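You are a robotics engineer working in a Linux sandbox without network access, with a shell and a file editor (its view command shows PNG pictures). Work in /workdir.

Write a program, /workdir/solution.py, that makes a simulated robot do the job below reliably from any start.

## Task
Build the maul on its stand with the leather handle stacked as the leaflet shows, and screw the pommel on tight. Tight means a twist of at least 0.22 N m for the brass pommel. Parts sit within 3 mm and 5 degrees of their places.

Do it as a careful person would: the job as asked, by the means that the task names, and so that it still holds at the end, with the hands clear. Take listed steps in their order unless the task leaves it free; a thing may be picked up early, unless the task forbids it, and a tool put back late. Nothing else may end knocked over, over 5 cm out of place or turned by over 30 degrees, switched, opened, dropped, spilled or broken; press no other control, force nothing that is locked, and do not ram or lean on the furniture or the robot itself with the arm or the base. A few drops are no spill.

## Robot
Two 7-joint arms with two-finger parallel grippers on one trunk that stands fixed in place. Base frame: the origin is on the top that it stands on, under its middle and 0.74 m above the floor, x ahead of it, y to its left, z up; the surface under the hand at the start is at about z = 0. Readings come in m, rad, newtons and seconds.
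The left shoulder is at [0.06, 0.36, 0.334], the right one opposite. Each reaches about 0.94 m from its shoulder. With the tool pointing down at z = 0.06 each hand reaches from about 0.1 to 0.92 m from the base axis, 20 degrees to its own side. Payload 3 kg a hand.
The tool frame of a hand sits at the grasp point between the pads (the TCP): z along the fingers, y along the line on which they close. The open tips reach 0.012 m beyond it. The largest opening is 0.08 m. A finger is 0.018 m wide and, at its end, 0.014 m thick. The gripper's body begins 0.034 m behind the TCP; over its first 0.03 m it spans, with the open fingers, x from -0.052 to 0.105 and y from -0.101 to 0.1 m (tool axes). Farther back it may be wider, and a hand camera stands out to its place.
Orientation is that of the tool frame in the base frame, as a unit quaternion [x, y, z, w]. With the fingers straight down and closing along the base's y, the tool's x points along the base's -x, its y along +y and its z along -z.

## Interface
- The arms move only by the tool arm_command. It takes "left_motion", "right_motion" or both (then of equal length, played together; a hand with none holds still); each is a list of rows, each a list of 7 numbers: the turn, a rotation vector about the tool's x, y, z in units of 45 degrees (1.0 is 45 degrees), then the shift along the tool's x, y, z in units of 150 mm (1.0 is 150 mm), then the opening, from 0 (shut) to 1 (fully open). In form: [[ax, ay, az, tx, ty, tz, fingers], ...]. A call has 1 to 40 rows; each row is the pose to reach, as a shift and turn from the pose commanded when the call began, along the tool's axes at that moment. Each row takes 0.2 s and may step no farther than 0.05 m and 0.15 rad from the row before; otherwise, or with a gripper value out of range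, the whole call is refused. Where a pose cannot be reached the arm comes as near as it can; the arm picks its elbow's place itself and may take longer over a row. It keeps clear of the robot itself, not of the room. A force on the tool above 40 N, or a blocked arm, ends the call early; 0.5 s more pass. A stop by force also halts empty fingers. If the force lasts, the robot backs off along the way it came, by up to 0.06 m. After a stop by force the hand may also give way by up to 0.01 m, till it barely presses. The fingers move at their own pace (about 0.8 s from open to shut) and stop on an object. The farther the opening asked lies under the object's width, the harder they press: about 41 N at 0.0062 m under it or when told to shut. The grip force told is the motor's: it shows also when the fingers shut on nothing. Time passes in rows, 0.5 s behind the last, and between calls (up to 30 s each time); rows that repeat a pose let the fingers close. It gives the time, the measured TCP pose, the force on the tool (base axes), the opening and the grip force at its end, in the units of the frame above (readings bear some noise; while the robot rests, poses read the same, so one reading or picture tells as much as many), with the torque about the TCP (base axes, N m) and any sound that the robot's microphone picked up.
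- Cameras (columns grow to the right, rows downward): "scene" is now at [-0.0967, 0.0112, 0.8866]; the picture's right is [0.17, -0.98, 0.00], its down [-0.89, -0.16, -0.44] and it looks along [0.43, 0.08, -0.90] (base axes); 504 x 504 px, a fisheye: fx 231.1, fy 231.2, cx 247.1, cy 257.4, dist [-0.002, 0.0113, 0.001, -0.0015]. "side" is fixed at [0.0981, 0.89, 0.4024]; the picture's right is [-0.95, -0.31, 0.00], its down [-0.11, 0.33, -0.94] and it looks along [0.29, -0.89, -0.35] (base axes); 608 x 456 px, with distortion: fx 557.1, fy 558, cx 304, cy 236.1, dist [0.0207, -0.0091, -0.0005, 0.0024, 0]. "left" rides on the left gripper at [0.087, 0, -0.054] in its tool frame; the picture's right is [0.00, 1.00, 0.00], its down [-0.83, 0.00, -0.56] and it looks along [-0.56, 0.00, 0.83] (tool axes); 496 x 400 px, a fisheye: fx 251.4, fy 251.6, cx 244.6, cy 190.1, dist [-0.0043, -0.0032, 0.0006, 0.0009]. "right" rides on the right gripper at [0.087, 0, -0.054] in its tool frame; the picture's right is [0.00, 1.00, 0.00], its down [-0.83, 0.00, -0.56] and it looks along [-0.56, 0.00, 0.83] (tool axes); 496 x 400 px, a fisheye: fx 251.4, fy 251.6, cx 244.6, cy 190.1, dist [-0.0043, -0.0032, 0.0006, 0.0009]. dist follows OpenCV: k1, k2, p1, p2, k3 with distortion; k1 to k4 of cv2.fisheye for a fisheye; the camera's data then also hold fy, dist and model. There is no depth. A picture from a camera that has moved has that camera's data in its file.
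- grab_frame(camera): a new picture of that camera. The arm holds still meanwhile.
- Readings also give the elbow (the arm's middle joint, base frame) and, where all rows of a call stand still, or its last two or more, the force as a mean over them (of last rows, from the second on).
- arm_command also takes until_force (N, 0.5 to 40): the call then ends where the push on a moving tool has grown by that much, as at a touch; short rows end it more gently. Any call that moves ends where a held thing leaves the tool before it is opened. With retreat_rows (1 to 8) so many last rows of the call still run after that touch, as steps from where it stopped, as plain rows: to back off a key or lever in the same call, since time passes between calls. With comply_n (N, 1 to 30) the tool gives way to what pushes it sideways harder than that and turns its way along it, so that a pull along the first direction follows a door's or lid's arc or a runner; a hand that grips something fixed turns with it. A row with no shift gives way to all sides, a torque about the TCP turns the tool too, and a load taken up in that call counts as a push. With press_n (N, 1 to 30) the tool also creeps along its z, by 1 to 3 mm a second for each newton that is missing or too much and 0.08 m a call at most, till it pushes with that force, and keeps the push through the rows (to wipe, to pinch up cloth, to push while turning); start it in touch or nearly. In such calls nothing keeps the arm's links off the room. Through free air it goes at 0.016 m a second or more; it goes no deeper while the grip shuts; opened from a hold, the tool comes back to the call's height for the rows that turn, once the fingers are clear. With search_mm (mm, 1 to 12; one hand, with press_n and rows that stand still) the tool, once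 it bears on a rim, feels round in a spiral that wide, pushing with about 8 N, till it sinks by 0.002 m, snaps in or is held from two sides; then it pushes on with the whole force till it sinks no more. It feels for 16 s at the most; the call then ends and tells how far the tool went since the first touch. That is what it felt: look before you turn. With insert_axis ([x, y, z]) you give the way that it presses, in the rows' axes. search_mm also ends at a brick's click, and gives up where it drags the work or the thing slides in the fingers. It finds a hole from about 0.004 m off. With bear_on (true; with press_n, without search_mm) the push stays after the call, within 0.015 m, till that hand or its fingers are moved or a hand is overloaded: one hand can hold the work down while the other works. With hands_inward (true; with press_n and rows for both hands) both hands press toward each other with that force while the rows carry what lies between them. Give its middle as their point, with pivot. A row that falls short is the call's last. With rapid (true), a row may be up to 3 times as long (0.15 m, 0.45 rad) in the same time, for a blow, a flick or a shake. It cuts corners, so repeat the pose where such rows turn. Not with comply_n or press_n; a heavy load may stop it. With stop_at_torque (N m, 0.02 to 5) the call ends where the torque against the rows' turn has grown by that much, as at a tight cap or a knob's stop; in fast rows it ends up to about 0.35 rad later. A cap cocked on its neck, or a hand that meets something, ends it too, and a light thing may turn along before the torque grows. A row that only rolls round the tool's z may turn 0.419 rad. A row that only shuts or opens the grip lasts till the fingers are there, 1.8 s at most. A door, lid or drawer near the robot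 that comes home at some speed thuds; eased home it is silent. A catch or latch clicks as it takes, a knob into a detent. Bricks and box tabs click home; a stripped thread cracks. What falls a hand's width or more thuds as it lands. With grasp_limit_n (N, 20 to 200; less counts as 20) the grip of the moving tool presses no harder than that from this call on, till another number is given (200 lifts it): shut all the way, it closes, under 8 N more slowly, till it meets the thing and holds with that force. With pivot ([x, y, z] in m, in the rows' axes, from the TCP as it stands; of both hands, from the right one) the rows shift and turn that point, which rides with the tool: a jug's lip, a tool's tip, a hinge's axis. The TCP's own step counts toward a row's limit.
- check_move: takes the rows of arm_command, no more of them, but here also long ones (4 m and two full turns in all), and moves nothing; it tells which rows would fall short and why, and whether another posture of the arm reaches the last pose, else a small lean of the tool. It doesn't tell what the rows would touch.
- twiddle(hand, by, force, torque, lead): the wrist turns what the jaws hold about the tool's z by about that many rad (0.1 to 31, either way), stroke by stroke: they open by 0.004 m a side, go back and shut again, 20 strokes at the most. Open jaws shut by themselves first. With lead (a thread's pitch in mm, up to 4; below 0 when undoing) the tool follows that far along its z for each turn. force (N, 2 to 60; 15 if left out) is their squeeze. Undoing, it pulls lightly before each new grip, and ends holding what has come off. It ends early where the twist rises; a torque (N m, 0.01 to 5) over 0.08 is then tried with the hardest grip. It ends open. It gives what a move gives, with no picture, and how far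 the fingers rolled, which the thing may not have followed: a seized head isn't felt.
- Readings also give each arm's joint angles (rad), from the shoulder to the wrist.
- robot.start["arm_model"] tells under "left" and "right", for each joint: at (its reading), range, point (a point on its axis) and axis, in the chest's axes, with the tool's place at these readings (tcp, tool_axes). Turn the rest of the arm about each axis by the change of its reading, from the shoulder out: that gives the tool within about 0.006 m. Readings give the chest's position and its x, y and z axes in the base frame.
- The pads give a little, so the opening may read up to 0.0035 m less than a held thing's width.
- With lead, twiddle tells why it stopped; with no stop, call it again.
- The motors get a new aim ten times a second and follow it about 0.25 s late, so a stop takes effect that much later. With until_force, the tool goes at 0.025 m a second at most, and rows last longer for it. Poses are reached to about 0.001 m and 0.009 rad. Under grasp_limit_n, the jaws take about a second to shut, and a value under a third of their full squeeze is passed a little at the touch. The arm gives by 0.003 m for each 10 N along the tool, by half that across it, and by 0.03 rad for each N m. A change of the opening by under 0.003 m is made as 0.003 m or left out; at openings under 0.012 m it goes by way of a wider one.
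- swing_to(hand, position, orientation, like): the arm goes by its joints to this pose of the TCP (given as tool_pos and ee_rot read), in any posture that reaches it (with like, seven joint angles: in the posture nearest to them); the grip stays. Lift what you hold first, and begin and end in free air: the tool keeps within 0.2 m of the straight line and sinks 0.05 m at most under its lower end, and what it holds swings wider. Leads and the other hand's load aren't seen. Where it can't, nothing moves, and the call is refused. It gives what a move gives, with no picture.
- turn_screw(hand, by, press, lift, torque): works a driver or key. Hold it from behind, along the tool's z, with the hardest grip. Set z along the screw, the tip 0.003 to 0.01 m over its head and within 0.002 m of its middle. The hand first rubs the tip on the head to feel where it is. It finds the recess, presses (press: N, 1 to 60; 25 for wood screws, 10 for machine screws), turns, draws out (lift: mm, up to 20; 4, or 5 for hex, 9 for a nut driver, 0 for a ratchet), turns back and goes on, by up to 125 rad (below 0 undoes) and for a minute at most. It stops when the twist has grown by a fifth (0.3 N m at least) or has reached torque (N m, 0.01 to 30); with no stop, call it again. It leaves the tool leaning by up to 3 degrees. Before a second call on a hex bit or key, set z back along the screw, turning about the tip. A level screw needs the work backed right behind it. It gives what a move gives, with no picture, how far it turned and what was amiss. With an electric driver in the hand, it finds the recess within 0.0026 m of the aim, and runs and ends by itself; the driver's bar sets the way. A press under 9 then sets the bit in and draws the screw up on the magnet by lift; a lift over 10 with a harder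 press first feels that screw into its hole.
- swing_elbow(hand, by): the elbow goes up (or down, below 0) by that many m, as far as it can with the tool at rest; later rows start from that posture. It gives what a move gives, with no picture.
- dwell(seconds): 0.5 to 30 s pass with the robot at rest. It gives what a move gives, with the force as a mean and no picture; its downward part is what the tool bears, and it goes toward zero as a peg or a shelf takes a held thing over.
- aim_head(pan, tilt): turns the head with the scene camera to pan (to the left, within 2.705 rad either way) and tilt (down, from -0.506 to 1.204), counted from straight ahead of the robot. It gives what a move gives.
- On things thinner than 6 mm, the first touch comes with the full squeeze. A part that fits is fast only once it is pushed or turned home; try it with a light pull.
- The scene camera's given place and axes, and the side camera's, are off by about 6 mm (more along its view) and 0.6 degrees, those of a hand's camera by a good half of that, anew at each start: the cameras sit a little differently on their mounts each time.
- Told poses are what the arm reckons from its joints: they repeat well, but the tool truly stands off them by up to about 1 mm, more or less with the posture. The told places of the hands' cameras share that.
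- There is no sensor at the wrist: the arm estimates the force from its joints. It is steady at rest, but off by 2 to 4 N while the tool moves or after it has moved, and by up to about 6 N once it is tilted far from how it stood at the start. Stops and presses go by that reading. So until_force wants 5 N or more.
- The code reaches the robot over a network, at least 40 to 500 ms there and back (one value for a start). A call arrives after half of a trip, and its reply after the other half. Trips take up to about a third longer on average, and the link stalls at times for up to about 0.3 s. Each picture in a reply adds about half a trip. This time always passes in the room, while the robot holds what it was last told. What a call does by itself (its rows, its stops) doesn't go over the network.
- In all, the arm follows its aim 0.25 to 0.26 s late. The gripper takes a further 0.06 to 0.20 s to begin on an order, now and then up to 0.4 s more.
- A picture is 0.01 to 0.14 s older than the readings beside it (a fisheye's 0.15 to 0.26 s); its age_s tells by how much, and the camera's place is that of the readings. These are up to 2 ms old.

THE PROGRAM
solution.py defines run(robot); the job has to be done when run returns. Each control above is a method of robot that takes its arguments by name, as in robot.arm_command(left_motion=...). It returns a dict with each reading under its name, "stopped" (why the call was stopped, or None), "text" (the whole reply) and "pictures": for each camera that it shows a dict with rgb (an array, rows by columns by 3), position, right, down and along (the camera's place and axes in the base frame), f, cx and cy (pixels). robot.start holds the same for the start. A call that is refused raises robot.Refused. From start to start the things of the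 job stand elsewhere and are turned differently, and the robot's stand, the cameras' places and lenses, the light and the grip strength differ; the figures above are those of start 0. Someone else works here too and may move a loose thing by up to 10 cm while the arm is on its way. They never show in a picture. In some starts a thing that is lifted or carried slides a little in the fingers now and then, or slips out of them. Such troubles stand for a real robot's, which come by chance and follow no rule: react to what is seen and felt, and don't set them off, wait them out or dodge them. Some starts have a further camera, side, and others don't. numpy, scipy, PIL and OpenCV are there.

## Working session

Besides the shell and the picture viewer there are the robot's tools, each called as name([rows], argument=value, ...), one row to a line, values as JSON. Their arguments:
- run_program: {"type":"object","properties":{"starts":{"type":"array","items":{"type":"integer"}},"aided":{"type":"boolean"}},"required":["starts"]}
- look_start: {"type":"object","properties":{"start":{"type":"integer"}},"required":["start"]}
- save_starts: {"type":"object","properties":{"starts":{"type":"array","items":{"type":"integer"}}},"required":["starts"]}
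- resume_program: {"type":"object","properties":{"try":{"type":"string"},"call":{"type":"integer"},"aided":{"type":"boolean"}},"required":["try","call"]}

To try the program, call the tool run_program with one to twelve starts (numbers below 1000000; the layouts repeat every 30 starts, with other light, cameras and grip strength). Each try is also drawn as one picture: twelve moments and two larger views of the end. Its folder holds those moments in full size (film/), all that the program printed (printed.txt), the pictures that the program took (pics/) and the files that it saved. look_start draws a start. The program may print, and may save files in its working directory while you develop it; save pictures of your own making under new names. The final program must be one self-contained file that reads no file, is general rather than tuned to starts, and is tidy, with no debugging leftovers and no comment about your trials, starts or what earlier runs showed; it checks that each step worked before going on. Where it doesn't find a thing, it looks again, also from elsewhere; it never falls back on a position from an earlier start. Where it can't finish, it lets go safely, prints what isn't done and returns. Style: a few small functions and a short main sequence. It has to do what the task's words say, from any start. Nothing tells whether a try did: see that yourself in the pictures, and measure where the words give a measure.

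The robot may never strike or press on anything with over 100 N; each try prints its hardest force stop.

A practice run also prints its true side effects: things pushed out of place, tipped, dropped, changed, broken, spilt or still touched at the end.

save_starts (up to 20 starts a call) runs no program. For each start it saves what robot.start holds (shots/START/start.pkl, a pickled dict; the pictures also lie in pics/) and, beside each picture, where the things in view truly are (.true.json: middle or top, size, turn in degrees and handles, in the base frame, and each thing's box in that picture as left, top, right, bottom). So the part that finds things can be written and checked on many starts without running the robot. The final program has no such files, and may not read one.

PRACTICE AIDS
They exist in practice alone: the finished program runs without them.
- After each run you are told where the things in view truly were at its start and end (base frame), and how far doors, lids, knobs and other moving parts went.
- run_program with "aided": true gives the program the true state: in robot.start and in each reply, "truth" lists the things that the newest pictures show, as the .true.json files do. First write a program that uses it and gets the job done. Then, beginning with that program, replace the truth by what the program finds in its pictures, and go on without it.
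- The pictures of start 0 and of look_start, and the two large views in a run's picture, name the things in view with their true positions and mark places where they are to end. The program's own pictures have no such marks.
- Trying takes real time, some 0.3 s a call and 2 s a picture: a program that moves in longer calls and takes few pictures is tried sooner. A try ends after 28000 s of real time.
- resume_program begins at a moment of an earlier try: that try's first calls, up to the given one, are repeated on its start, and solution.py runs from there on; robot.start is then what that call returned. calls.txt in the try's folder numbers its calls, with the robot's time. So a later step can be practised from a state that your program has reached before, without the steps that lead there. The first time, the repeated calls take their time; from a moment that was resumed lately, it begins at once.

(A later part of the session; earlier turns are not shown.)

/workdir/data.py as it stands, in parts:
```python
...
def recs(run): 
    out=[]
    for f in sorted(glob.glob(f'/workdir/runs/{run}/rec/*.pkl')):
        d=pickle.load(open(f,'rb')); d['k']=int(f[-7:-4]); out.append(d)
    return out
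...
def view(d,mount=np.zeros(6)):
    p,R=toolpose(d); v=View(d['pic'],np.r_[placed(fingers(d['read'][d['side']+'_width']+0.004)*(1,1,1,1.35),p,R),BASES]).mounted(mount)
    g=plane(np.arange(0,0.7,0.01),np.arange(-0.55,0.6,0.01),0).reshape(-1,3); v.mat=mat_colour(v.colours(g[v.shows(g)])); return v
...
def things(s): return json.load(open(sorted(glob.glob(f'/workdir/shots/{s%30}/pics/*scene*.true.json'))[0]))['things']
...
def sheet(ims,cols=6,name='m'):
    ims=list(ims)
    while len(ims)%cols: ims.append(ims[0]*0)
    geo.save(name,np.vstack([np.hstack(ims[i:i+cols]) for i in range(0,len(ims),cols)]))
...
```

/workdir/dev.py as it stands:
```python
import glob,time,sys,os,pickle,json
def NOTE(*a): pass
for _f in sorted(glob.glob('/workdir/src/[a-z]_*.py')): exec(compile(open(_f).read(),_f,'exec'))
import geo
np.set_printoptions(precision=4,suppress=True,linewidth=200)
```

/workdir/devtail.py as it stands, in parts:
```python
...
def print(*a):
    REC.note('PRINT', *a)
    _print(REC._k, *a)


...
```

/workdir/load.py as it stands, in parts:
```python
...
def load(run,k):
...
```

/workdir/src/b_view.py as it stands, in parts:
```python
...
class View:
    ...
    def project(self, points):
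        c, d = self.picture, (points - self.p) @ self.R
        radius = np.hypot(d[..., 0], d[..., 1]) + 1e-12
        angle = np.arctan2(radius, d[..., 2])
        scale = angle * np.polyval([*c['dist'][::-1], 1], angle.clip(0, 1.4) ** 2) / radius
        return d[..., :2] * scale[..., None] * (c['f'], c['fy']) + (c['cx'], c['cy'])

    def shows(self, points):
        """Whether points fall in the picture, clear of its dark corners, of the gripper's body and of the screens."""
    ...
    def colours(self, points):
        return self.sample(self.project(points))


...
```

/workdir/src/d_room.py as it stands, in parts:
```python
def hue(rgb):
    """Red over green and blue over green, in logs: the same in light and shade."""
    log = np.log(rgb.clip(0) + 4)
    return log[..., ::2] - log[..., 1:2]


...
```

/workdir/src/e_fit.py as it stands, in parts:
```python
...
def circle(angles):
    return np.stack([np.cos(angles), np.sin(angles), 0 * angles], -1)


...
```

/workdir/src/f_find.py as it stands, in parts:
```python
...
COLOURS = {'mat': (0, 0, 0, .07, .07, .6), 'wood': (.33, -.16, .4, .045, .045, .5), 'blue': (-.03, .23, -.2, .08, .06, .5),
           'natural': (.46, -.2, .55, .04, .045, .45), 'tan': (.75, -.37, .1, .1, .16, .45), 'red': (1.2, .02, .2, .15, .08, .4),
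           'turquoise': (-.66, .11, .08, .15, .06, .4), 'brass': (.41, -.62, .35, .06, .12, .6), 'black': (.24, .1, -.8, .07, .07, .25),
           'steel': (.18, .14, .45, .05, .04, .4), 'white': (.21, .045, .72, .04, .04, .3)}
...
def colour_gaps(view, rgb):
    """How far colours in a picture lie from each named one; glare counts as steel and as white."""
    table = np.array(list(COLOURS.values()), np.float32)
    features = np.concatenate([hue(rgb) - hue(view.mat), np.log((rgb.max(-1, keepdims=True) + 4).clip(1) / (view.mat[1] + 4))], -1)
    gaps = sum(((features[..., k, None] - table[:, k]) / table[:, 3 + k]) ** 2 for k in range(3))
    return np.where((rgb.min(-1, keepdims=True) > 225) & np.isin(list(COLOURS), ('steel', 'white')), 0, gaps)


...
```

```bash
cd /workdir && cat src/h_hold.py src/i_build.py src/z_main.py
```

```text
# ---------------------------------------------------------------- picking up and setting down

LEANS = np.radians([0, 15, 30, 40, 48, 55, 62, 70, 78, 86])
DEPTHS = {'rod': 0.018, 'head': 0.008, 'pommel': 0.002}
# Places along a lying rod; angles between it and the fingers, with the camera toward its tip (above 0) or its foot; rolls about it.
SIDE_GRIPS = {'shaft': ((0.07, 0.085, 0.1, 0.12), (80, 87, -66, -75), (0,)),
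              'neck': ((0.035, 0.045, 0.055), (90, 98, 106, -90, -98, -106), (0, 13, -13)),
              'rim': ((0.0045,), (*range(90, 155, 8), *range(-90, -145, -8)), (0,))}
HOVER, PLAY, HEEL = 0.05, 0.014, np.array([-0.0515, 0, -0.044])


def finger_ends(width, p, R):
    """Points on the finger tips, shut on that width and opened from it."""
    across = width / 2 + np.linspace(0, PLAY / 2 + 0.014, 4)
    points = np.meshgrid(np.linspace(-0.009, 0.009, 5), np.r_[across, -across], (0.012, 0.006, 0.0), 0.0)
    return placed(np.reshape(points, (4, -1)).T, p, R)[..., :3]


def top_grips(thing):
    """Tool poses that take a standing thing from above, and their costs."""
    yaws, leans = pairs(YAWS, LEANS)
    back = (0.012 * np.sin(leans) - 0.009 * np.cos(leans)).clip(0)[:, None] * circle(yaws) @ thing.R.T
    cost = (14 if thing.kind == 'pommel' else 1.5) * leans ** 2
    return thing.top - DEPTHS.get(thing.kind, -0.001) * thing.axis + back, thing.R @ tool(yaws, leans), cost


def side_grips(rod):
    """Tool poses that take the lying rod, and their costs; only one that is taken by the shaft can be stood up at once."""
    frame = turn(2, np.arctan2(rod.axis[1], rod.axis[0])) @ turn(1, rod.tilt)
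    if rod.taken_by == 'faces':
        rolls, flips = pairs(np.radians([0, 15, -15, 30, -30]), (np.pi / 2, -np.pi / 2))
        R = frame @ turn(2, rolls) @ turn(1, np.pi / 2) @ turn(2, flips)
        return rod.p + 0.0045 * rod.axis - 0.019 * R[..., 2], R, 5 + rolls ** 2
    along, leans, rolls = np.array(list(product(*SIDE_GRIPS[rod.taken_by]))).T
    cost = 15 * along + 0.04 * abs(rolls) + {'shaft': 4 * (leans < 0) * (along < 0.09), 'neck': 4, 'rim': 6}[rod.taken_by]
    R = frame @ turn(2, np.radians(rolls)) @ tool(np.pi * (leans > 0), np.radians(leans))
    return rod.p + along[:, None] * rod.axis, R, cost


def lies_low(shop, thing):
    """Whether a thin part lies flat on the bench, so that the finger tips have to touch that."""
    return not thing.lies and thing.tilt < 0.1 and thing.top[2] - shop.ground(thing.p) < 0.0065


def grips(shop, thing):
    """The grips on a thing, raised till the hand clears the bench: poses and costs."""
    p, R, cost = side_grips(thing) if thing.lies else top_grips(thing)
    way = UP if thing.lies else thing.axis
    gap, least = (0.0004, 0.0) if lies_low(shop, thing) else (0.002, 0.0035)
    ends = finger_ends(thing.width, p, R)
    corners = np.concatenate([ends, (p + R @ HEEL)[:, None]], 1)
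    lift = (shop.ground(corners) + gap - corners[..., 2]).max(-1).clip(0) / way[2]
    rim = thing.height if thing.kind == 'rod' else thing.shape[0][2]
    hold = (0.011 if thing.lies else rim - ((ends - thing.p) @ way).min(-1)) - lift
    good = hold > least
    return (p + lift[:, None] * way)[good], R[good], (cost + 300 * (0.01 - hold).clip(0))[good]


def way_out(shop, thing, R):
    """Two shifts from the grip by which a thing is lifted; a rod that lies into the rack is drawn back, then taken away from the shoulder."""
    over = max(thing.top[1] - shop.room.left - 0.07, 0)
    back = -over * thing.axis - 0.03 * R[..., 2]
    return back, back + (0.06 * (over > 0), 0, 0.06)


def plan_pick(shop, arm, thing):
    """An arm's ranked postures for a first look at a thing, and the poses over each grip."""
    p, R, cost = grips(shop, thing)
    hover = p - HOVER * R[..., 2]
    aside = hover + 0.03 * UP + 0.055 * unit((arm.shoulder + (0.35, 0, 0) - thing.p) * (1, 1, 0))
    careful = thing.lies and shop.unrest < 2
    stops = [hover, p] + [p + shift for shift in way_out(shop, thing, R) if careful]
    return arm.choose(aside, R, stops - aside, shop.posts(thing), fingers(thing.width + PLAY), cost, -0.005), hover, R


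def approach(shop, thing):
    """Bring the better placed hand over a thing; gives the arm and two pictures from different places."""
    plans = []
    for rank, arm in enumerate(sorted(shop.arms, key=lambda arm: norm(arm.shoulder - thing.p))):
        for thing.taken_by in ROD_WIDTHS if thing.lies else ['shaft']:
            if min((plan[0] for plan in plans), default=np.inf) > (4.5 if thing.lies else 1.5):
                choices, hover, R = plan_pick(shop, arm, thing)
                plans.append((choices[0][0] + 1.5 * rank if choices else np.inf, arm, thing.taken_by, choices, hover, R))
    _, arm, thing.taken_by, choices, hover, R = min(plans, key=lambda plan: plan[0])
    k = arm.take_up(choices)
    views = [arm.look()]
    arm.opening = min(thing.width + 0.04, 0.08)
    arm.reach(hover[k], R[k])
    return arm, [arm.look()] + views


def recognise(shop, thing, views):
    """Bring a loose thing's pose up to date from close pictures, the newest first; tells whether they agree on it."""
    def agreement(guess):
        return min(support([view], guess.shape, guess.p, guess.R)[0] for view in views)
    if thing.lies:
        points, guess = [], best_shift(views, thing, 0.006, 0.001)
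        guesses = [refine(views, guess, [.003, .003, .002, .03, .03, .03], reaches=(8, 6, 4, 3, 2))]
    else:
        others = np.array([other.p for other in [shop.maul, *shop.loose] if other is not thing])
        points = [point for _, point in sightings(views[:1], shop.room, [thing.colour], thing.p[:2], 0.16)[thing.colour]]
        points = sorted((point for point in points if norm((others - point)[:, :2]).min() > 0.025), key=lambda point: norm(point - thing.p))[:1]
        guesses = [fit(shop, views, replace(thing, p=point)) for point in [thing.p if thing.kind == 'rod' else thing.top, *points]]
    seen = max(guesses, key=agreement)
    agreed = agreement(seen) > 0.3
    NOTE('seen', thing.kind, seen, views, thing, agreement(seen))
    if not agreed and not points:
        raise Trouble(f'the {thing.kind} is not where it was')
    seen = seen if agreed else fit(shop, views[:1], replace(thing, p=points[0]))
    thing.p, thing.R = seen.p, seen.R
    return agreed


def pick(shop, thing):
    """Take a loose thing and lift it; gives the arm that holds it."""
    for _ in range(4):
        arm, views = approach(shop, thing)
        if not recognise(shop, thing, views):
            continue
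        p, R, cost = grips(shop, thing)
        spin = angle_between(R, arm.R)
        near = np.nonzero((spin < 0.3) & (norm(p - HOVER * R[..., 2] - arm.p) < 0.025))[0]
        ahead = 0.03 * R[near, :, 2]
        choices = arm.choose(p[near] - ahead, R[near], [ahead], shop.posts(thing), fingers(thing.width + PLAY), (cost + 3 * spin)[near], -0.007, True)
        if choices:
            break
    else:
        raise Trouble(f'no grip on the {thing.kind}')
    p, R = p[near[choices[0][1]]], R[near[choices[0][1]]]
    arm.opening = thing.width + PLAY
    arm.reach(p - 0.03 * R[:, 2], R)
    arm.reach(p, R, step=0.005, until_force=8)
    if lies_low(shop, thing):
        arm.move(p - 0.002 * UP, step=0.001, until_force=5)
    width = arm.grip(0.0)
    if not -0.0055 < width - thing.width < 0.003:
        arm.grip(min(max(width, thing.width) + PLAY, 0.08))
        raise Trouble(f'the fingers did not get the {thing.kind}')
    arm.held = thing.within(arm.p, arm.R)
    arm.held.p[1] = 0
    shop.loose.remove(thing)
    for shift in way_out(shop, thing, R):
        arm.move(p + shift, step=0.015)
    return arm


def carrying(held, p, R):
    """The tool poses that give a held thing these poses."""
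    R = R @ held.R.T
    return p - R @ held.p, R


def resting_places(shop, arm, tilt):
    """Tool poses that leave the held thing on a free spot of the mat, upright or lying, where it is easy to take again."""
    spots = shop.room.grid(0.0)[::15, ::15]
    spots = spots[(shop.bare[shop.cells(spots)] > 0.04) & shop.room.holds(spots, 0.07)]
    spots, yaws = pairs(spots[::len(spots) // 50 + 1], YAWS[::2])
    R = turn(2, yaws) @ turn(1, tilt)
    p = spots + 0.022 * np.sin(tilt) * UP
    body = placed(Thing(arm.held.kind, np.zeros(3)).balls(), p, R)
    hand = placed(np.array([[-0.11 * np.sin(tilt), 0, 0.07 if tilt else 0.2, 0.1]]), p, R)
    spare = np.minimum.reduce([gap for part in (body, hand) for gap in (shop.room.gap(part), post_gap(part, np.r_[shop.posts(), TRUNK]))])
    shoulder = (arm.shoulder - spots) * (1, 1, 0)
    cost = 25 * (0.07 - spare).clip(0) + 15 * (0.35 - norm(shoulder)).clip(0) - (R[..., 2] * unit(shoulder)).sum(-1)
    cost += 150 * (0.035 - shop.bare[shop.cells(body)].min(-1)).clip(0)
    return *carrying(arm.held, p[spare > 0.015], R[spare > 0.015]), cost[spare > 0.015]


def release(arm, depth):
    """Lower what a hand holds till it touches, by that depth at the most, and open the fingers."""
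    arm.move(arm.p - min(depth, lowest(placed(GRIPPER, arm.p, arm.R)) - 0.002) * UP, step=0.002, until_force=6)
    arm.grip(min(arm.held.width + 0.03, 0.08))


def set_down(shop, arm):
    """Leave what a hand holds on a free spot of the mat: upright, but lying if it is a rod that is not held by its shaft."""
    held = arm.held
    spots, R, cost = resting_places(shop, arm, np.radians(95) * (held.taken_by != 'shaft'))
    lift = np.maximum(0.002 - finger_ends(held.width, spots, R)[..., 2].min(-1), 0.004 - lowest(placed(GRIPPER, spots, R))).clip(0)
    p, away = spots + lift[:, None] * UP, 0.03 * UP - 0.05 * R[..., 2]
    k = arm.take_up(arm.choose(p + 0.06 * UP, R, [-0.06 * UP, away - 0.06 * UP], hand=fingers(held.width + PLAY), cost=cost))
    arm.reach(p[k] + 0.02 * UP, R[k])
    release(arm, 0.028)
    shop.loose.append(held.out_of(spots[k], R[k]))
    arm.move(arm.p + away[k], step=0.015)


def fetch(shop, kind):
    """Get a part of that kind into a hand from above, standing it up first if it lies."""
    for _ in range(4):
        things = [thing for thing in shop.loose if thing.kind == kind]
        if not things:
            raise Trouble(f'no {kind} in view')
        thing = best(things)
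        arm = pick(shop, thing)
        if not thing.lies:
            return arm
        set_down(shop, arm)
    raise Trouble(f'the {kind} does not stand')


# ---------------------------------------------------------------- building

def in_hand(arm, view):
    """The held part as a picture shows it: where it was gripped, unless it has slid down or tipped between the pads."""
    held = arm.held.out_of(arm.p, arm.R)
    across = unit(np.cross(arm.R[:, 1], held.axis))
    axes = np.c_[across, np.cross(held.axis, across), held.axis]
    pivot, give = min((arm.p - held.p) @ held.axis, held.height), min(0.0015 / held.height, 0.025)
    shifts = np.mgrid[-2.1:2.2:0.7, -2:2.1:0.5, -11:2.1:1].reshape(3, -1).T / 1000
    guesses = []
    for tip in range(-4, 5):
        p, R = moved(held.p, held.R, np.array([0, 0, 0, 0, give * tip, 0]), axes, pivot)
        doubts = abs(shifts) @ (8, 4, 3) + 0.01 * abs(tip)
        scores = support([view], held.shape, p, R, shifts @ axes.T) - doubts
        k = scores.argmax()
        guesses.append((replace(held, p=p + axes @ shifts[k], R=R, score=scores[k]), doubts[k]))
    guesses = sorted(guesses, key=lambda guess: -guess[0].score)[:3]
    fits = [(refine([view], guess, [.0005, .0005, .0005, .3 * give, .3 * give, .03], axes, pivot), doubt) for guess, doubt in guesses]
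    seen = max(fits, key=lambda one: one[0].score - one[1])[0]
    if seen.kind != 'rod':
        seen.p = seen.p + axes @ (axes.T @ (held.top - seen.top) * (0.5, 1, 0))
    return seen


def measure(shop, arm):
    """From one picture, bring up to date how the part sits in the fingers and where the maul stands."""
    view = arm.look()
    held = in_hand(arm, view)
    view = view.behind(held.balls())
    maul = refine([view], best_shift([view], shop.maul, 0.006, 0.001), [.002, .002, 0, 0, 0, .02 * (not shop.built)])
    NOTE('measure', arm, view, held, maul)
    NOTE('prior', arm.held.out_of(arm.p, arm.R))
    if min(held.score, maul.score) < 0.27:
        raise Trouble(f'the {held.kind} or the stand is not where it should be')
    arm.held, shop.maul = held.within(arm.p, arm.R), maul


def upright(shop, arm):
    """The turn of the held part that is nearest to its present one and fits the stand."""
    R = shop.maul.R @ turn(2, np.radians(np.arange(0, 360, 60 if arm.held.kind == 'rod' else 1)))
    return R[angle_between(R, arm.R @ arm.held.R).argmin()]


def present(shop, arm, mouth, depth):
    """Hold the part a little over and beyond the place where it goes on, so that the camera sees both."""
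    held = arm.held
    turns = shop.maul.R @ turn(2, YAWS[::4] if held.kind == 'rod' else YAWS)
    p, R = carrying(held, shop.maul.p + (mouth + 0.015) * UP, turns)
    aside = -(held.radius + 0.028) * unit(R[..., 0] * (1, 1, 0))
    arm.take_up(arm.choose(p + aside, R, [-aside, -aside - (depth + 0.015) * UP], shop.posts(shop.maul), fingers(held.width + PLAY)))


def drop_height(shop, arm):
    """How low the held part's underside may go, for the fingers and the palm to stay clear."""
    p, R = carrying(arm.held, np.zeros(3), np.eye(3))
    if arm.held.kind in ('rod', 'pommel'):
        return shop.level - 0.002 * (arm.held.kind == 'rod')
    return max(shop.level + 0.0015 - min(finger_ends(arm.held.width, p, R)[:, 2].min(), 0), TIP - 0.025 - p[2])


def put_on(shop, arm):
    """Lower the held part into the socket or onto the rod, feeling round if it meets the rim."""
    mouth, step, sunk = (TIP, 0.0025, 0.004) if shop.built else (RIM, 0.0012, 0.002)
    for _ in range(2):
        present(shop, arm, mouth, mouth - drop_height(shop, arm))
        measure(shop, arm)
        p, R = carrying(arm.held, shop.maul.p, upright(shop, arm))
        arm.reach(p + (mouth + 0.015) * UP, R)
        rim = mouth
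        for shift in [0.0, *(step * circle(np.arange(6) * np.pi / 3)), 0.0]:
            arm.move(p + shift + (mouth + 0.006) * UP, R)
            arm.move(p + shift + drop_height(shop, arm) * UP, R, step=0.002, until_force=6)
            NOTE('lowered', arm.held.kind, (arm.p - p) * 1e3, arm.read('contact_force'))
            rim = max(rim, arm.p[2] - p[2])
            if arm.p[2] - p[2] < rim - sunk:
                return
        arm.reach(p + (mouth + 0.015) * UP, R)
    raise Trouble(f'the {arm.held.kind} does not go on')


def sits_right(shop, view, kind):
    """Whether the rod stands down in the socket, or the top of the stack has this part's colour rather than the last one's."""
    if kind == 'rod':
        down, up = [best_shift([view], Thing(kind, shop.maul.p + z * UP, shop.maul.R), 0.002, 0.0005) for z in (SOCKET, RIM)]
        NOTE('seat', view, down, up)
        return down.score > max(up.score - 0.05, 0.27)
    part = Thing(kind, shop.maul.p + shop.level * UP)
    points = part.p + part.shape[0][2] * UP + 0.7 * part.radius * circle(np.arange(60))
    gaps = dict(zip(COLOURS, colour_gaps(view, np.median(view.colours(points[view.shows(points)]), 0))))
    NOTE('top', kind, view, gaps[part.colour], gaps[KINDS[shop.built[-1]][0]], min(gaps, key=gaps.get))
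    return gaps[part.colour] < gaps[KINDS[shop.built[-1]][0]]


def build_on(shop, kind):
    """Fetch the next part and put it on the maul."""
    arm = fetch(shop, kind)
    put_on(shop, arm)
    arm.grip(min(arm.held.width + 0.02, 0.08))
    arm.reach(np.r_[arm.p[:2], TIP + 0.05])
    if not sits_right(shop, arm.look(), kind) and not sits_right(shop, arm.look_at(shop.maul.p + TIP * UP, 0.15), kind):
        raise Trouble(f'the {kind} is not on the stack')
    shop.add(kind)


def grip_pommel(shop):
    """Put the better placed hand round the pommel from straight above, aiming by its camera."""
    R, p = tool(YAWS), shop.maul.p + (TIP + 0.06) * UP
    plans = [(arm.choose(np.tile(p, (len(R), 1)), R, [-0.06 * UP], shop.posts(shop.maul)), arm) for arm in shop.arms]
    choices, arm = min(plans, key=lambda plan: plan[0][0][0] if plan[0] else np.inf)
    R = R[arm.take_up(choices)]
    arm.grip(0.05)
    views = [arm.look()]
    arm.reach(p - 0.025 * UP, R)
    views.append(arm.look())
    guesses = [best_shift(views, Thing('pommel', shop.maul.p + (TIP - depth) * UP), 0.004, 0.0005) for depth in (0.003, 0.006, 0.009, 0.012)]
    pommel = refine(views, best(guesses), [.002, .002, .002, .03, .03, 0])
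    NOTE('pommel', views, pommel)
    if pommel.score < 0.3:
        raise Trouble('the pommel is not on the rod')
    arm.reach(pommel.top - 0.002 * UP, R, step=0.004, until_force=8)
    return arm


def roll(arm, angle, **options):
    """Turn the hand about the rod till its last joint stands at that angle; shut fingers follow the thread down.

    Gives how far it turned, and whether the twist stopped it."""
    lead, before = PITCH / (2 * np.pi) * (arm.opening == 0), arm.q[6]
    angle -= before * arm.sign[6]
    parts = np.linspace(0, angle, int(abs(angle) / 0.4) + 2)[1:]
    rows = [[0, 0, part / (np.pi / 4), 0, 0, part * lead / 0.15, arm.opening / 0.08] for part in parts]
    reply = arm.shop.call('arm_command', **{f'{arm.side}_motion': rows}, **options)
    return abs(arm.q[6] - before), 'torque' in (reply['stopped'] or '')


def tighten(shop):
    """Run the pommel down its thread, till it has stopped the hand three times running with more than the twist asked for."""
    arm, stops = grip_pommel(shop), 0
    for _ in range(16):
        roll(arm, -2.2)
        if not 0.03 < arm.grip(0.0) < 0.039:
            raise Trouble('the fingers did not get the pommel')
        turned, stopped = roll(arm, 2.2, stop_at_torque=TWIST)
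        NOTE('stroke', turned, stopped, arm.read('grasp_force'), arm.p)
        arm.grip(0.046)
        shop.screwed, stops = shop.screwed + turned, (stops + 1) * stopped
        if stops == 3 and shop.screwed < 12:
            raise Trouble('the pommel binds on its thread')
        if stops == 3:
            return
    raise Trouble('the pommel does not come tight')


# ---------------------------------------------------------------- the job

def let_go(shop):
    """Set down whatever a hand still holds, right below it if there is no way to a free spot, and take the hands away."""
    for arm in shop.arms:
        try:
            if arm.held:
                arm.move(arm.p + 0.04 * UP)
                set_down(shop, arm)
        except Trouble as trouble:
            print(trouble)
        if arm.held:
            release(arm, arm.p[2])
        elif arm.opening < 0.02:
            arm.grip(0.05)
    raise_hands(shop)


def persist(shop, step, *arguments):
    """Do a step; if it fails, clear the hands, look at the bench anew and try again."""
    for attempt in range(4):
        shop.unrest = attempt
        try:
            if attempt:
                let_go(shop)
                survey(shop, 0.02 * (attempt - 1))
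            return step(shop, *arguments)
        except Trouble as trouble:
            print(f'{trouble}; trying again' if attempt < 3 else trouble)
    raise Trouble('giving up')


def run(robot):
    shop = None
    try:
        shop = Shop(robot)
        persist(shop, prepare)
        for kind in LEAFLET:
            persist(shop, build_on, kind)
        persist(shop, tighten)
        print('The maul is built and its pommel is tight.')
    except Trouble as trouble:
        left = LEAFLET[len(shop.built):] if shop else LEAFLET
        print(f'{trouble}. Not done:', ', '.join([*left, 'tightening the pommel']))
    try:
        if shop:
            let_go(shop)
    except Trouble as trouble:
        print(trouble)
```

```bash
cd /workdir && cat data.py load.py lg.sh cm.py pm.py devtail.py; ls runs | tail -30; ls runs/035_start185 runs/035_start185/state
```

```text
from dev import *
BASES=np.concatenate([balls((.06,.36,.0),(.06,.36,.34),6,.085),balls((.06,-.36,.0),(.06,-.36,.34),6,.085),balls((-.04,0,0),(-.04,0,.4),8,.06)])
def recs(run): 
    out=[]
    for f in sorted(glob.glob(f'/workdir/runs/{run}/rec/*.pkl')):
        d=pickle.load(open(f,'rb')); d['k']=int(f[-7:-4]); out.append(d)
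    return out
def toolpose(d): return np.array(d['read'][d['side']+'_tool_pos']),Rotation.from_quat(d['read'][d['side']+'_ee_rot']).as_matrix()
def view(d,mount=np.zeros(6)):
    p,R=toolpose(d); v=View(d['pic'],np.r_[placed(fingers(d['read'][d['side']+'_width']+0.004)*(1,1,1,1.35),p,R),BASES]).mounted(mount)
    g=plane(np.arange(0,0.7,0.01),np.arange(-0.55,0.6,0.01),0).reshape(-1,3); v.mat=mat_colour(v.colours(g[v.shows(g)])); return v
def roomof(run): return find_room(View(geo.start(num(run)%30)['pictures']['scene']))
def things(s): return json.load(open(sorted(glob.glob(f'/workdir/shots/{s%30}/pics/*scene*.true.json'))[0]))['things']
RUNS=[os.path.basename(r) for r in sorted(glob.glob('/workdir/runs/01[01]_*'))]
def num(run): return int(run.split('start')[1])
def crop(v,shape,p,R,size=60,k=5,label=''):
    pts,n=contour(v,shape,p,R); uv=v.project(p+pts@R.T); 
    if len(uv): c=(uv.min(0)+uv.max(0))/2; size=max(np.ptp(uv,axis=0).max()*0.65,20)
    else: c=v.project(p); size=40
    k=150/size; M=np.array([[-k,0,150+k*c[0]],[0,-k,150+k*c[1]]])
    im=cv2.warpAffine(v.picture['rgb'],M,(300,300),flags=cv2.INTER_CUBIC)
    for u in uv: cv2.circle(im,tuple(((M@[*u,1])*16).astype(int).tolist()),14,(255,0,255),-1,cv2.LINE_AA,4)
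    for i,l in enumerate(label.split('\n')): cv2.putText(im,l,(3,13+14*i),0,0.42,(255,255,0),1)
    return im
def sheet(ims,cols=6,name='m'):
    ims=list(ims)
    while len(ims)%cols: ims.append(ims[0]*0)
    geo.save(name,np.vstack([np.hstack(ims[i:i+cols]) for i in range(0,len(ims),cols)]))
def calls(run):
    f=open(f'/workdir/runs/{run}/all.pkl','rb'); out=[]
    while True:
        try: out.append(pickle.load(f))
        except EOFError: return out
from dry import *
def load(run,k):
    n=int(run.split('start')[1]); f=Fake(geo.start(n%30)); S=f.shop=Shop(f)
    s=pickle.load(open(f'runs/{run}/state/{k:03d}.pkl','rb'))
    T=lambda d:None if d is None else Thing(**{k:v for k,v in d.items() if k in Thing.__dataclass_fields__})
    S.room=Room(**s['room']); S.maul=T(s['maul']); S.loose=[T(t) for t in s['loose']]
    for key in s:
        if key not in('room','maul','loose','arms'): setattr(S,key,s[key])
    for a,(o,h,m) in zip(S.arms,s['arms']): a.opening,a.held,a.mount=o,T(h),m
    with open(f'runs/{run}/all.pkl','rb') as fh:
        while True:
            try: kk,name,tag,kw,r=pickle.load(fh)
            except EOFError: break
            if kk>k: break
            S.readings.update(r)
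    return f,S
#!/bin/bash
# lg.sh run from to
awk -v a=$2 -v b=$3 '{ if ($1 ~ /^[0-9]+$/) k=$1; if (k>=a && k<=b) print }' runs/$1/log.txt | sed 's/<persist<persist//; s/<fetch<build_on//; s/<build_on//; s/real [0-9]* //; s/arm_command //; s/: the force on the tool changed.*got//' | cut -c1-${4:-260}
import sys,glob,cv2,numpy as np
# cm.py cols glob...
fs=[f for g in sys.argv[2:] for f in sorted(glob.glob('/workdir/runs/'+g))]
ims=[]
for f in fs:
    i=cv2.imread(f); cv2.putText(i,f.split('/')[3][4:],(3,295),0,0.42,(0,255,255),1); ims.append(i)
c=int(sys.argv[1])
while len(ims)%c: ims.append(ims[0]*0)
cv2.imwrite('/workdir/v/m.png',np.vstack([np.hstack(ims[i:i+c]) for i in range(0,len(ims),c)])); print(len(fs))
import sys,cv2,glob,numpy as np
# pm.py run cols scale k k k : montage of the program's own pictures
run,c,s=sys.argv[1],int(sys.argv[2]),float(sys.argv[3]); ims=[]
for k in sys.argv[4:]:
    f=glob.glob(f'/workdir/runs/{run}/pics/{int(k):03d}_*.png')[0]; i=cv2.resize(cv2.imread(f),(int(496*s),int(400*s)),interpolation=cv2.INTER_CUBIC); cv2.putText(i,f.split('/')[-1][:-4],(3,15),0,.5,(0,255,255)); ims.append(i)
while len(ims)%c: ims.append(ims[0]*0)
cv2.imwrite('/workdir/v/m.png',np.vstack([np.hstack(ims[i:i+c]) for i in range(0,len(ims),c)]))


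# ======== dev only
import sys, os, pickle, time, traceback
sys.path.insert(0, '/workdir')
from rec import Rec
np.set_printoptions(precision=4, suppress=True, linewidth=200)
REC, SHOP = None, None
_print = print


def print(*a):
    REC.note('PRINT', *a)
    _print(REC._k, *a)


def _truth(thing):
    word = {'rod': 'rod', 'head': 'head', 'stand': 'stand', 'bolster': 'bolster', 'washer': 'washer', 'pommel': 'pommel'}.get(thing.kind, thing.kind.split()[0])
    mid = thing.p + thing.axis * (thing.height / 2 if thing.kind != 'stand' else 0.0125)
    c = [np.array(t['centre']) - mid for t in REC.things if word in t['name']]
    return min(c, key=norm) * 1e3 if c else None


def _crop(v, th, label):
    pts, n = contour(v, th.shape, th.p, th.R); uv = v.project(th.p + pts @ th.R.T)
    if len(uv): c = (uv.min(0) + uv.max(0)) / 2; size = max(np.ptp(uv, axis=0).max() * 0.7, 20)
    else: c = v.project(th.p); size = 40
    k = 150 / size; M = np.array([[-k, 0, 150 + k * c[0]], [0, -k, 150 + k * c[1]]])
    im = cv2.warpAffine(v.picture['rgb'], M, (300, 300), flags=cv2.INTER_CUBIC)
    for u in uv: cv2.circle(im, tuple(((M @ [*u, 1]) * 16).astype(int).tolist()), 14, (255, 0, 255), -1, cv2.LINE_AA, 4)
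    for i, l in enumerate(label.split('\n')): cv2.putText(im, l, (3, 13 + 14 * i), 0, 0.42, (255, 255, 0), 1)
    return im


def NOTE(tag, *a):
    try:
        views = [v for x in a for v in (x if isinstance(x, list) else [x]) if isinstance(v, View)]
        things = [x for x in a if isinstance(x, Thing)]
        txt = []
        for x in a:
            if isinstance(x, Thing):
                e = _truth(x)
                txt.append('[%s p%s tilt%.1f sc%.2f%s]' % (x.kind, x.p, np.degrees(x.tilt), x.score, '' if e is None else ' err%s' % e.round(1)))
            elif isinstance(x, Arm): txt.append(x.side)
            elif isinstance(x, View) or isinstance(x, list) and x and isinstance(x[0], View): pass
            else: txt.append(str(np.round(x, 3) if isinstance(x, (np.ndarray, float, list)) else x))
        REC.note('   NOTE', REC._k, tag, *txt)
        os.makedirs('crops', exist_ok=True)
        for i, th in enumerate(things[:1] if tag == 'seen' else things):
            for j, v in enumerate(views):
                e = _truth(th)
                lab = '%d %s %s\nsc%.2f tilt%.0f\n%s' % (REC._k, tag, th.kind, th.score, np.degrees(th.tilt), '' if e is None else e.round(1))
                cv2.imwrite('crops/%03d_%s_%d%d.png' % (REC._k, tag, i, j), _crop(v, th, lab)[..., ::-1])
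    except Exception:
        REC.note('NOTE failed', traceback.format_exc())


def _snapshot(shop):
    os.makedirs('state', exist_ok=True)
    d = lambda t: None if t is None else dict(t.__dict__)
    pickle.dump(dict(room=shop.room.__dict__, maul=d(shop.maul), level=shop.level, built=shop.built, loose=[d(t) for t in shop.loose], surveyed=shop.surveyed,
                     heights=shop.heights, bare=shop.bare, arms=[(a.opening, d(a.held), a.mount) for a in shop.arms]), open('state/%03d.pkl' % REC._k, 'wb'))


_persist = persist


def persist(shop, step, *arguments):
    REC.note('STEP', REC._k, step.__name__, *arguments)
    _snapshot(shop)
    return _persist(shop, step, *arguments)


_run = run


def run(robot):
    global REC
    REC = Rec(robot, 1000, 1900)
    try:
        _run(REC)
    except Exception:
        print(traceback.format_exc())
    _print('calls', REC._k, 'real %.0f' % (time.time() - REC._t0), 'cpu %.0f' % time.process_time())
029_start77
029_start78
029_start84
030_start49
031_start128
031_start136
031_start137
031_start138
031_start139
031_start144
031_start148
031_start166
032_start139
033_start139
034_start180
034_start181
034_start182
034_start183
034_start184
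034_start185
034_start186
034_start187
034_start189
034_start190
035_start183
035_start185
035_start186
035_start191
035_start192
035_start193
runs/035_start185:
all.pkl
calls.txt
crops
film
film.png
log.txt
pics
printed.txt
rec
solution.py
state

runs/035_start185/state:
000.pkl
048.pkl
068.pkl
087.pkl
108.pkl
129.pkl
149.pkl
169.pkl
189.pkl
210.pkl
230.pkl
249.pkl
269.pkl
290.pkl
310.pkl
```

```bash
cd /workdir && ./lg.sh 035_start185 285 340 220; cat runs/035_start185/printed.txt; python - <<'E'
import pickle,numpy as np
np.set_printoptions(precision=3,suppress=True)
for k in (48,310):
    s=pickle.load(open(f'runs/035_start185/state/{k:03d}.pkl','rb'))
    print(k)
    for t in s['loose']: print(t['kind'],t['p'],round(t['score'],2),np.degrees(np.arccos(t['R'][2,2])).round())
E
```

```text
285 t=578.7 left move<reach<put_on [0.3622, 0.0668, 0.2545] w 0.031 F [0.4, -0.2, 1.5] q    
286 t=580.1 left move<put_on [0.3615, 0.0683, 0.2457] w 0.031 F [0.2, -0.1, 2.5] q    
287 t=586.0 left move<put_on [0.3614, 0.067, 0.2] w 0.031 F [0.8, 0.0, 2.1] q   {'until_force': 6} 
   NOTE 287 lowered tan disc [  0.049  -0.926 185.426] [0.8 0.  2.1]
288 t=587.5 left grip [0.3613, 0.067, 0.1999] w 0.0531 F [0.2, -0.5, 2.5] q    
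289 t=589.5 left move<reach [0.3615, 0.0676, 0.2747] w 0.0531 F [-1.3, -1.4, 1.9] q    
290 PIC left look
   NOTE 290 top tan disc 0.9096083 35.90761 tan
STEP 290 build_on turquoise spacer
291 t=592.5 swing_to left swing_straight<swing<take_up<approach<pick [0.4299, 0.3246, 0.4238] w 0.0531 F [1.1, 0.0, -1.3] q [-0.169, -0.403, 0.211, 2.199, 0.089, 1.635, 0.005]   
292 t=594.7 swing_to right swing_straight<swing<take_up<approach<pick [0.389, -0.2994, 0.0994] w 0.0531 F [-0.2, 0.7, -1.1] q [-0.073, 0.134, 0.307, 2.581, -0.225, 0.951, -0.106]   
293 t=596.2 dwell right take_up<approach<pick [0.389, -0.2995, 0.0994] w 0.0531 F [-0.4, 0.6, -1.2] q   {'seconds': 0.5} 
294 PIC right look<approach<pick
295 t=598.8 right move<reach<approach<pick [0.3507, -0.2578, 0.0694] w 0.073 F [0.3, 1.4, -1.8] q    
296 PIC right look<approach<pick
   NOTE 296 seen turquoise spacer [turquoise spacer p[ 0.3299 -0.27    0.0166] tilt0.2 sc0.57 err[ 0.1 -0.   0.9]] [turquoise spacer p[ 0.3297 -0.2707  0.0171] tilt0.1 sc0.84 err[0.3 0.7 0.4]] 0.553
297 t=601.5 right move<reach<pick [0.3426, -0.2624, 0.0515] w 0.047 F [-1.9, 1.0, -2.2] q    
298 t=603.9 right move<reach<pick [0.3301, -0.2702, 0.0264] w 0.047 F [-0.8, 0.7, -1.4] q   {'until_force': 8} 
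299 t=605.9 right grip<pick [0.33, -0.2702, 0.0263] w 0.032 F [-0.8, 0.7, -1.3] q    
300 t=607.5 right move<pick [0.3431, -0.2623, 0.0519] w 0.032 F [-0.5, 0.8, -2.5] q    
301 t=609.8 right move<pick [0.342, -0.2619, 0.1124] w 0.032 F [0.5, 1.0, -2.8] q    
302 t=612.4 swing_to right swing_straight<swing<take_up<present<put_on [0.3988, 0.0627, 0.2501] w 0.032 F [0.2, 0.6, -2.6] q [0.445, 0.279, 0.346, 1.927, 0.319, 1.307, 0.75]   
303 t=613.9 dwell right take_up<present<put_on [0.3988, 0.0623, 0.2498] w 0.032 F [0.1, 0.4, -2.3] q   {'seconds': 0.5} 
304 PIC right look<measure<put_on
   NOTE 304 measure right [turquoise spacer p[0.3992 0.0623 0.2393] tilt0.2 sc0.53 err[-0.2 -0.3  1.2]] [stand p[0.3534 0.0654 0.    ] tilt0.0 sc0.66 err[ 0.6 -0.4  0.5]]
   NOTE 304 prior [turquoise spacer p[0.3988 0.0623 0.2401] tilt0.2 sc0.84 err[ 0.2 -0.3  0.4]]
305 t=616.6 right move<reach<put_on [0.3529, 0.0653, 0.2505] w 0.032 F [0.1, 0.9, -2.1] q    
306 t=618.0 right move<put_on [0.3526, 0.0654, 0.2418] w 0.032 F [0.1, 0.5, -1.6] q    
307 t=622.4 right move<put_on [0.3529, 0.0658, 0.2097] w 0.032 F [0.5, 0.9, -0.5] q   {'until_force': 6} 
   NOTE 307 lowered turquoise spacer [ -0.079   0.358 199.154] [ 0.5  0.9 -0.5]
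308 t=623.9 right grip [0.3529, 0.0658, 0.2097] w 0.0531 F [0.5, 1.1, -0.5] q    
309 t=625.8 right move<reach [0.3531, 0.0652, 0.2756] w 0.0531 F [-0.5, 0.3, -1.5] q    
310 PIC right look
   NOTE 310 top turquoise spacer 0.29241243 226.70418 turquoise
STEP 310 build_on black disc
311 t=630.9 swing_to right swing_straight<swing<take_up<approach<pick [0.4301, -0.3245, 0.4241] w 0.0531 F [-0.8, 1.8, -1.1] q [-0.173, -0.401, 0.213, 2.199, 0.091, 1.635, 0.003]   
PRINT the left arm cannot get there; trying again
312 t=632.6 swing_to left swing_straight<swing<take_up<look_at<survey [0.5, 0.4381, 0.3088] w 0.0531 F [-0.3, 0.5, -0.5] q [-0.232, -0.14, 0.093, 2.255, -0.091, 1.26, -0.368]   
313 t=634.1 dwell right take_up<look_at<survey [0.4302, -0.3244, 0.4241] w 0.0531 F [-1.0, 1.7, -1.1] q   {'seconds': 0.5} 
314 PIC left look<look_at<survey
315 t=636.5 swing_to left swing_straight<swing<take_up<look_at<survey [0.4042, 0.4674, 0.2853] w 0.0531 F [-0.3, 0.0, 0.7] q [-0.024, -0.187, -0.079, 2.395, -0.372, 1.492, -0.483]   
316 t=638.0 dwell right take_up<look_at<survey [0.4301, -0.3245, 0.4241] w 0.0531 F [-1.1, 1.6, -1.1] q   {'seconds': 0.5} 
317 PIC left look<look_at<survey
318 t=640.8 swing_to left swing_straight<swing<take_up<look_at<survey [0.3593, 0.2218, 0.3033] w 0.0531 F [0.2, 0.5, 1.2] q [0.428, -0.353, -0.026, 2.475, 0.049, 1.463, 0.124]   
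319 t=642.4 dwell right take_up<look_at<survey [0.4301, -0.3245, 0.4241] w 0.0531 F [-0.9, 1.6, -1.1] q   {'seconds': 0.5} 
320 PIC left look<look_at<survey
321 t=645.3 swing_to left swing_straight<swing<take_up<look_at<survey [0.4299, 0.3241, 0.4241] w 0.0531 F [0.4, -0.4, 0.0] q [-0.162, -0.401, 0.208, 2.197, 0.084, 1.637, 0.005]   
322 t=647.4 swing_to right swing_straight<swing<take_up<look_at<survey [0.3611, -0.2023, 0.2848] w 0.0531 F [-0.3, 0.5, -2.2] q [0.131, -0.286, 0.541, 2.464, -0.258, 1.449, -0.6]   
323 t=648.9 dwell right take_up<look_at<survey [0.3614, -0.2025, 0.2852] w 0.0531 F [-0.2, 0.3, -2.7] q   {'seconds': 0.5} 
324 PIC right look<look_at<survey
325 t=652.3 swing_to right swing_straight<swing<take_up<look_at<survey [0.2297, -0.1246, 0.3035] w 0.0531 F [-0.6, 1.4, -2.1] q [0.567, -0.546, 0.215, 2.632, 0.309, 1.463, 0.368]   
326 t=653.8 dwell right take_up<look_at<survey [0.2296, -0.1245, 0.3036] w 0.0531 F [-0.7, 1.4, -2.2] q   {'seconds': 0.5} 
327 PIC right look<look_at<survey
328 t=658.0 swing_to right swing_straight<swing<take_up<look_at<survey [0.5161, -0.0891, 0.2856] w 0.0531 F [0.5, 1.2, -1.2] q [0.141, 0.314, 0.278, 1.78, 0.312, 1.581, 0.614]   
329 t=659.5 dwell right take_up<look_at<survey [0.5162, -0.0891, 0.2856] w 0.0531 F [0.5, 1.2, -1.2] q   {'seconds': 0.5} 
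330 PIC right look<look_at<survey
331 t=662.8 swing_to right swing_straight<swing<take_up<look_at<survey [0.5794, -0.3178, 0.3101] w 0.0531 F [0.4, 1.6, -0.6] q [0.209, 0.063, -0.178, 2.016, 0.147, 1.278, 0.499]   
332 t=664.3 dwell right take_up<look_at<survey [0.5795, -0.3178, 0.3101] w 0.0531 F [0.3, 1.6, -0.5] q   {'seconds': 0.5} 
333 PIC right look<look_at<survey
PRINT no black disc in view; trying again
334 t=670.7 swing_to right swing_straight<swing<raise_hands<let_go [0.4296, -0.3237, 0.4239] w 0.0531 F [0.5, 1.6, -1.5] q [-0.169, -0.407, 0.211, 2.203, 0.091, 1.632, 0.007]   
335 t=672.6 swing_to left swing_straight<swing<take_up<look_at<survey [0.5013, 0.4209, 0.3095] w 0.0531 F [-1.0, 0.6, -0.1] q [-0.45, -0.164, 0.248, 2.278, 0.188, 1.241, 0.492]   
336 t=674.2 dwell right take_up<look_at<survey [0.4296, -0.3236, 0.4238] w 0.0531 F [0.6, 1.3, -1.2] q   {'seconds': 0.5} 
337 PIC left look<look_at<survey
338 t=677.0 swing_to left swing_straight<swing<take_up<look_at<survey [0.3143, 0.4849, 0.3098] w 0.0531 F [0.4, 0.5, 0.8] q [-0.349, -0.67, -0.075, 2.71, -0.082, 1.347, -0.112]   
339 t=678.4 dwell right take_up<look_at<survey [0.4296, -0.3238, 0.4238] w 0.0531 F [0.5, 1.4, -1.0] q   {'seconds': 0.5} 
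340 PIC left look<look_at<survey
311 the left arm cannot get there; trying again
333 no black disc in view; trying again
356 no black disc in view; trying again
379 no black disc in view
379 giving up. Not done: black disc, washer, pommel, tightening the pommel
calls 380 real 841 cpu 70
48
red spacer [ 0.33  -0.341  0.017] 0.83 0.0
red spacer [ 0.26  -0.131  0.017] 0.84 0.0
washer [ 0.26  -0.201  0.018] 0.89 0.0
head [0.448 0.417 0.01 ] 0.94 16.0
pommel [ 0.4   -0.339  0.009] 0.76 0.0
rod [0.332 0.473 0.012] 0.78 0.0
bolster [0.366 0.235 0.009] 0.83 27.0
turquoise spacer [ 0.33  -0.271  0.017] 0.84 0.0
turquoise spacer [0.26  0.415 0.018] 0.85 0.0
tan disc [ 0.26  -0.286  0.01 ] 0.86 0.0
tan disc [ 0.407 -0.225  0.009] 0.87 0.0
tan disc [0.215 0.524 0.009] 0.82 22.0
black disc [ 0.156 -0.123  0.   ] 0.85 0.0
black disc [0.032 0.017 0.017] 0.34 0.0
natural disc [ 0.4   -0.148  0.009] 0.82 0.0
natural disc [0.377 0.366 0.01 ] 0.84 0.0
310
washer [ 0.26  -0.201  0.018] 0.89 0.0
pommel [ 0.4   -0.339  0.009] 0.76 0.0
black disc [0.032 0.017 0.017] 0.34 0.0
```

```bash
cd /workdir && python - <<'E'
from data import *
R=recs('035_start185')
for d in R[:16]: print(d['k'],d['side'],d['tag'][:60], np.round(d['pic']['position'],3))
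for t in things(185): print(t['name'],np.round(t['centre'],3))
E
ls runs/035_start185/pics | head -40
```

```text
4 left look<look_at<survey<prepare<persist<persist [0.439 0.423 0.383]
7 left look<look_at<survey<prepare<persist<persist [0.306 0.548 0.389]
10 left look<look_at<survey<prepare<persist<persist [0.306 0.256 0.39 ]
14 right look<look_at<survey<prepare<persist<persist [ 0.336 -0.298  0.388]
17 right look<look_at<survey<prepare<persist<persist [ 0.253 -0.14   0.379]
20 right look<look_at<survey<prepare<persist<persist [ 0.329 -0.039  0.382]
23 right look<look_at<survey<prepare<persist<persist [ 0.511 -0.316  0.381]
26 right look<look_at<calibrate<prepare<persist<persist [ 0.354 -0.011  0.187]
29 right look<look_at<calibrate<prepare<persist<persist [0.394 0.103 0.194]
32 right look<look_at<calibrate<prepare<persist<persist [0.301 0.117 0.187]
35 right look<look_at<calibrate<prepare<persist<persist [0.259 0.038 0.174]
39 left look<look_at<calibrate<prepare<persist<persist [0.355 0.139 0.188]
42 left look<look_at<calibrate<prepare<persist<persist [0.403 0.036 0.195]
45 left look<look_at<calibrate<prepare<persist<persist [0.289 0.026 0.188]
48 left look<look_at<calibrate<prepare<persist<persist [0.26  0.089 0.175]
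51 left look<approach<pick<fetch<build_on<persist<persist [0.341 0.424 0.364]
maul stand [0.354 0.065 0.013]
maul rod [0.332 0.473 0.113]
maul head [0.458 0.416 0.041]
brass bolster [0.364 0.232 0.014]
black leather disc [ 0.156 -0.122  0.006]
turquoise leather spacer [0.26  0.415 0.02 ]
tan leather disc [ 0.407 -0.224  0.015]
natural leather disc [0.377 0.365 0.015]
red leather spacer [ 0.26 -0.13  0.02]
tan leather disc [0.214 0.524 0.012]
red leather spacer [ 0.33 -0.34  0.02]
natural leather disc [ 0.4   -0.147  0.015]
tan leather disc [ 0.26  -0.285  0.015]
turquoise leather spacer [ 0.33 -0.27  0.02]
black leather disc [0.216 0.47  0.013]
steel washer [ 0.26  -0.2    0.019]
000_left.json
000_left.png
000_right.json
000_right.png
000_scene.json
000_scene.png
000_side.json
000_side.png
005_left.json
005_left.png
008_left.json
008_left.png
012_left.json
012_left.png
017_right.json
017_right.png
021_right.json
021_right.png
025_right.json
025_right.png
028_right.json
028_right.png
033_right.json
033_right.png
037_right.json
037_right.png
041_right.json
041_right.png
045_right.json
045_right.png
050_left.json
050_left.png
054_left.json
054_left.png
058_left.json
058_left.png
062_left.json
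062_left.png
066_left.json
066_left.png
```

```bash
cd /workdir && cat > q7.py <<'E'
from data import *
import sys
run=sys.argv[1]; P=np.array(eval(sys.argv[2])); ks=eval(sys.argv[3]); ims=[]
for d in recs(run):
    if d['k'] in ks:
        v=view(d); 
        if not v.shows(P[None])[0]: continue
        c=v.project(P); k=5; M=np.array([[-k,0,150+k*c[0]],[0,-k,150+k*c[1]]])
        im=cv2.warpAffine(v.picture['rgb'],M,(300,300),flags=cv2.INTER_CUBIC)
        pts=P+0.011*circle(np.arange(24)*np.pi/12); rgb=np.median(v.colours(pts),0)
        f=np.r_[hue(rgb)-hue(v.mat),np.log((rgb.max()+4)/(v.mat[1]+4))]
        g=colour_gaps(v,rgb); print(d['k'],rgb.round(),v.mat.round(),f.round(2),{k:round(float(x),1) for k,x in zip(COLOURS,g) if x<40})
        cv2.putText(im,str(d['k']),(3,13),0,.5,(255,255,0)); ims.append(im)
sheet(ims,4)
E
python q7.py 035_start185 "[0.216,0.47,0.018]" "[4,7,10,314,317,320,337,340,343,360,363,366]"
```

```text
7 [41. 35. 30.] [64. 72. 56.] [ 0.26  0.08 -0.52] {'mat': 15.4, 'wood': 34.8, 'blue': 19.3, 'tan': 34.3, 'turquoise': 39.7, 'black': 1.4, 'steel': 10.3, 'white': 19.2}
10 [84. 74. 60.] [66. 74. 58.] [0.23 0.04 0.12] {'mat': 11.3, 'wood': 24.7, 'blue': 21.2, 'tan': 33.4, 'turquoise': 36.8, 'brass': 39.1, 'black': 14.2, 'steel': 8.1, 'white': 4.4}
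317 [38. 31. 23.] [78. 87. 68.] [ 0.29  0.01 -0.78] {'mat': 18.9, 'wood': 19.9, 'blue': 31.4, 'tan': 30.5, 'brass': 34.7, 'black': 2.3, 'steel': 25.7, 'white': 30.1}
320 [79. 71. 59.] [65. 72. 57.] [0.21 0.07 0.08] {'mat': 9.6, 'wood': 33.3, 'blue': 16.5, 'tan': 37.0, 'turquoise': 33.9, 'black': 12.9, 'steel': 4.5, 'white': 4.8}
337 [101.  95.  82.] [71. 78. 61.] [0.16 0.09 0.24] {'mat': 7.0, 'blue': 11.8, 'turquoise': 30.1, 'black': 18.8, 'steel': 2.0, 'white': 5.4}
340 [84. 74. 61.] [64. 72. 56.] [0.23 0.06 0.15] {'mat': 11.8, 'wood': 28.3, 'blue': 19.5, 'tan': 33.9, 'turquoise': 36.2, 'black': 14.8, 'steel': 5.9, 'white': 4.0}
343 [76. 73. 59.] [63. 70. 55.] [0.15 0.03 0.08] {'mat': 5.0, 'wood': 34.2, 'blue': 16.4, 'turquoise': 31.0, 'black': 14.9, 'steel': 8.5, 'white': 6.7}
363 [58. 45. 30.] [79. 88. 69.] [ 0.33 -0.15 -0.4 ] {'mat': 27.5, 'wood': 2.6, 'natural': 15.9, 'tan': 20.6, 'brass': 18.7, 'black': 17.0}
366 [79. 76. 62.] [68. 76. 60.] [0.14 0.02 0.03] {'mat': 4.3, 'wood': 34.5, 'blue': 16.7, 'turquoise': 30.8, 'black': 14.1, 'steel': 10.0, 'white': 8.3}
```

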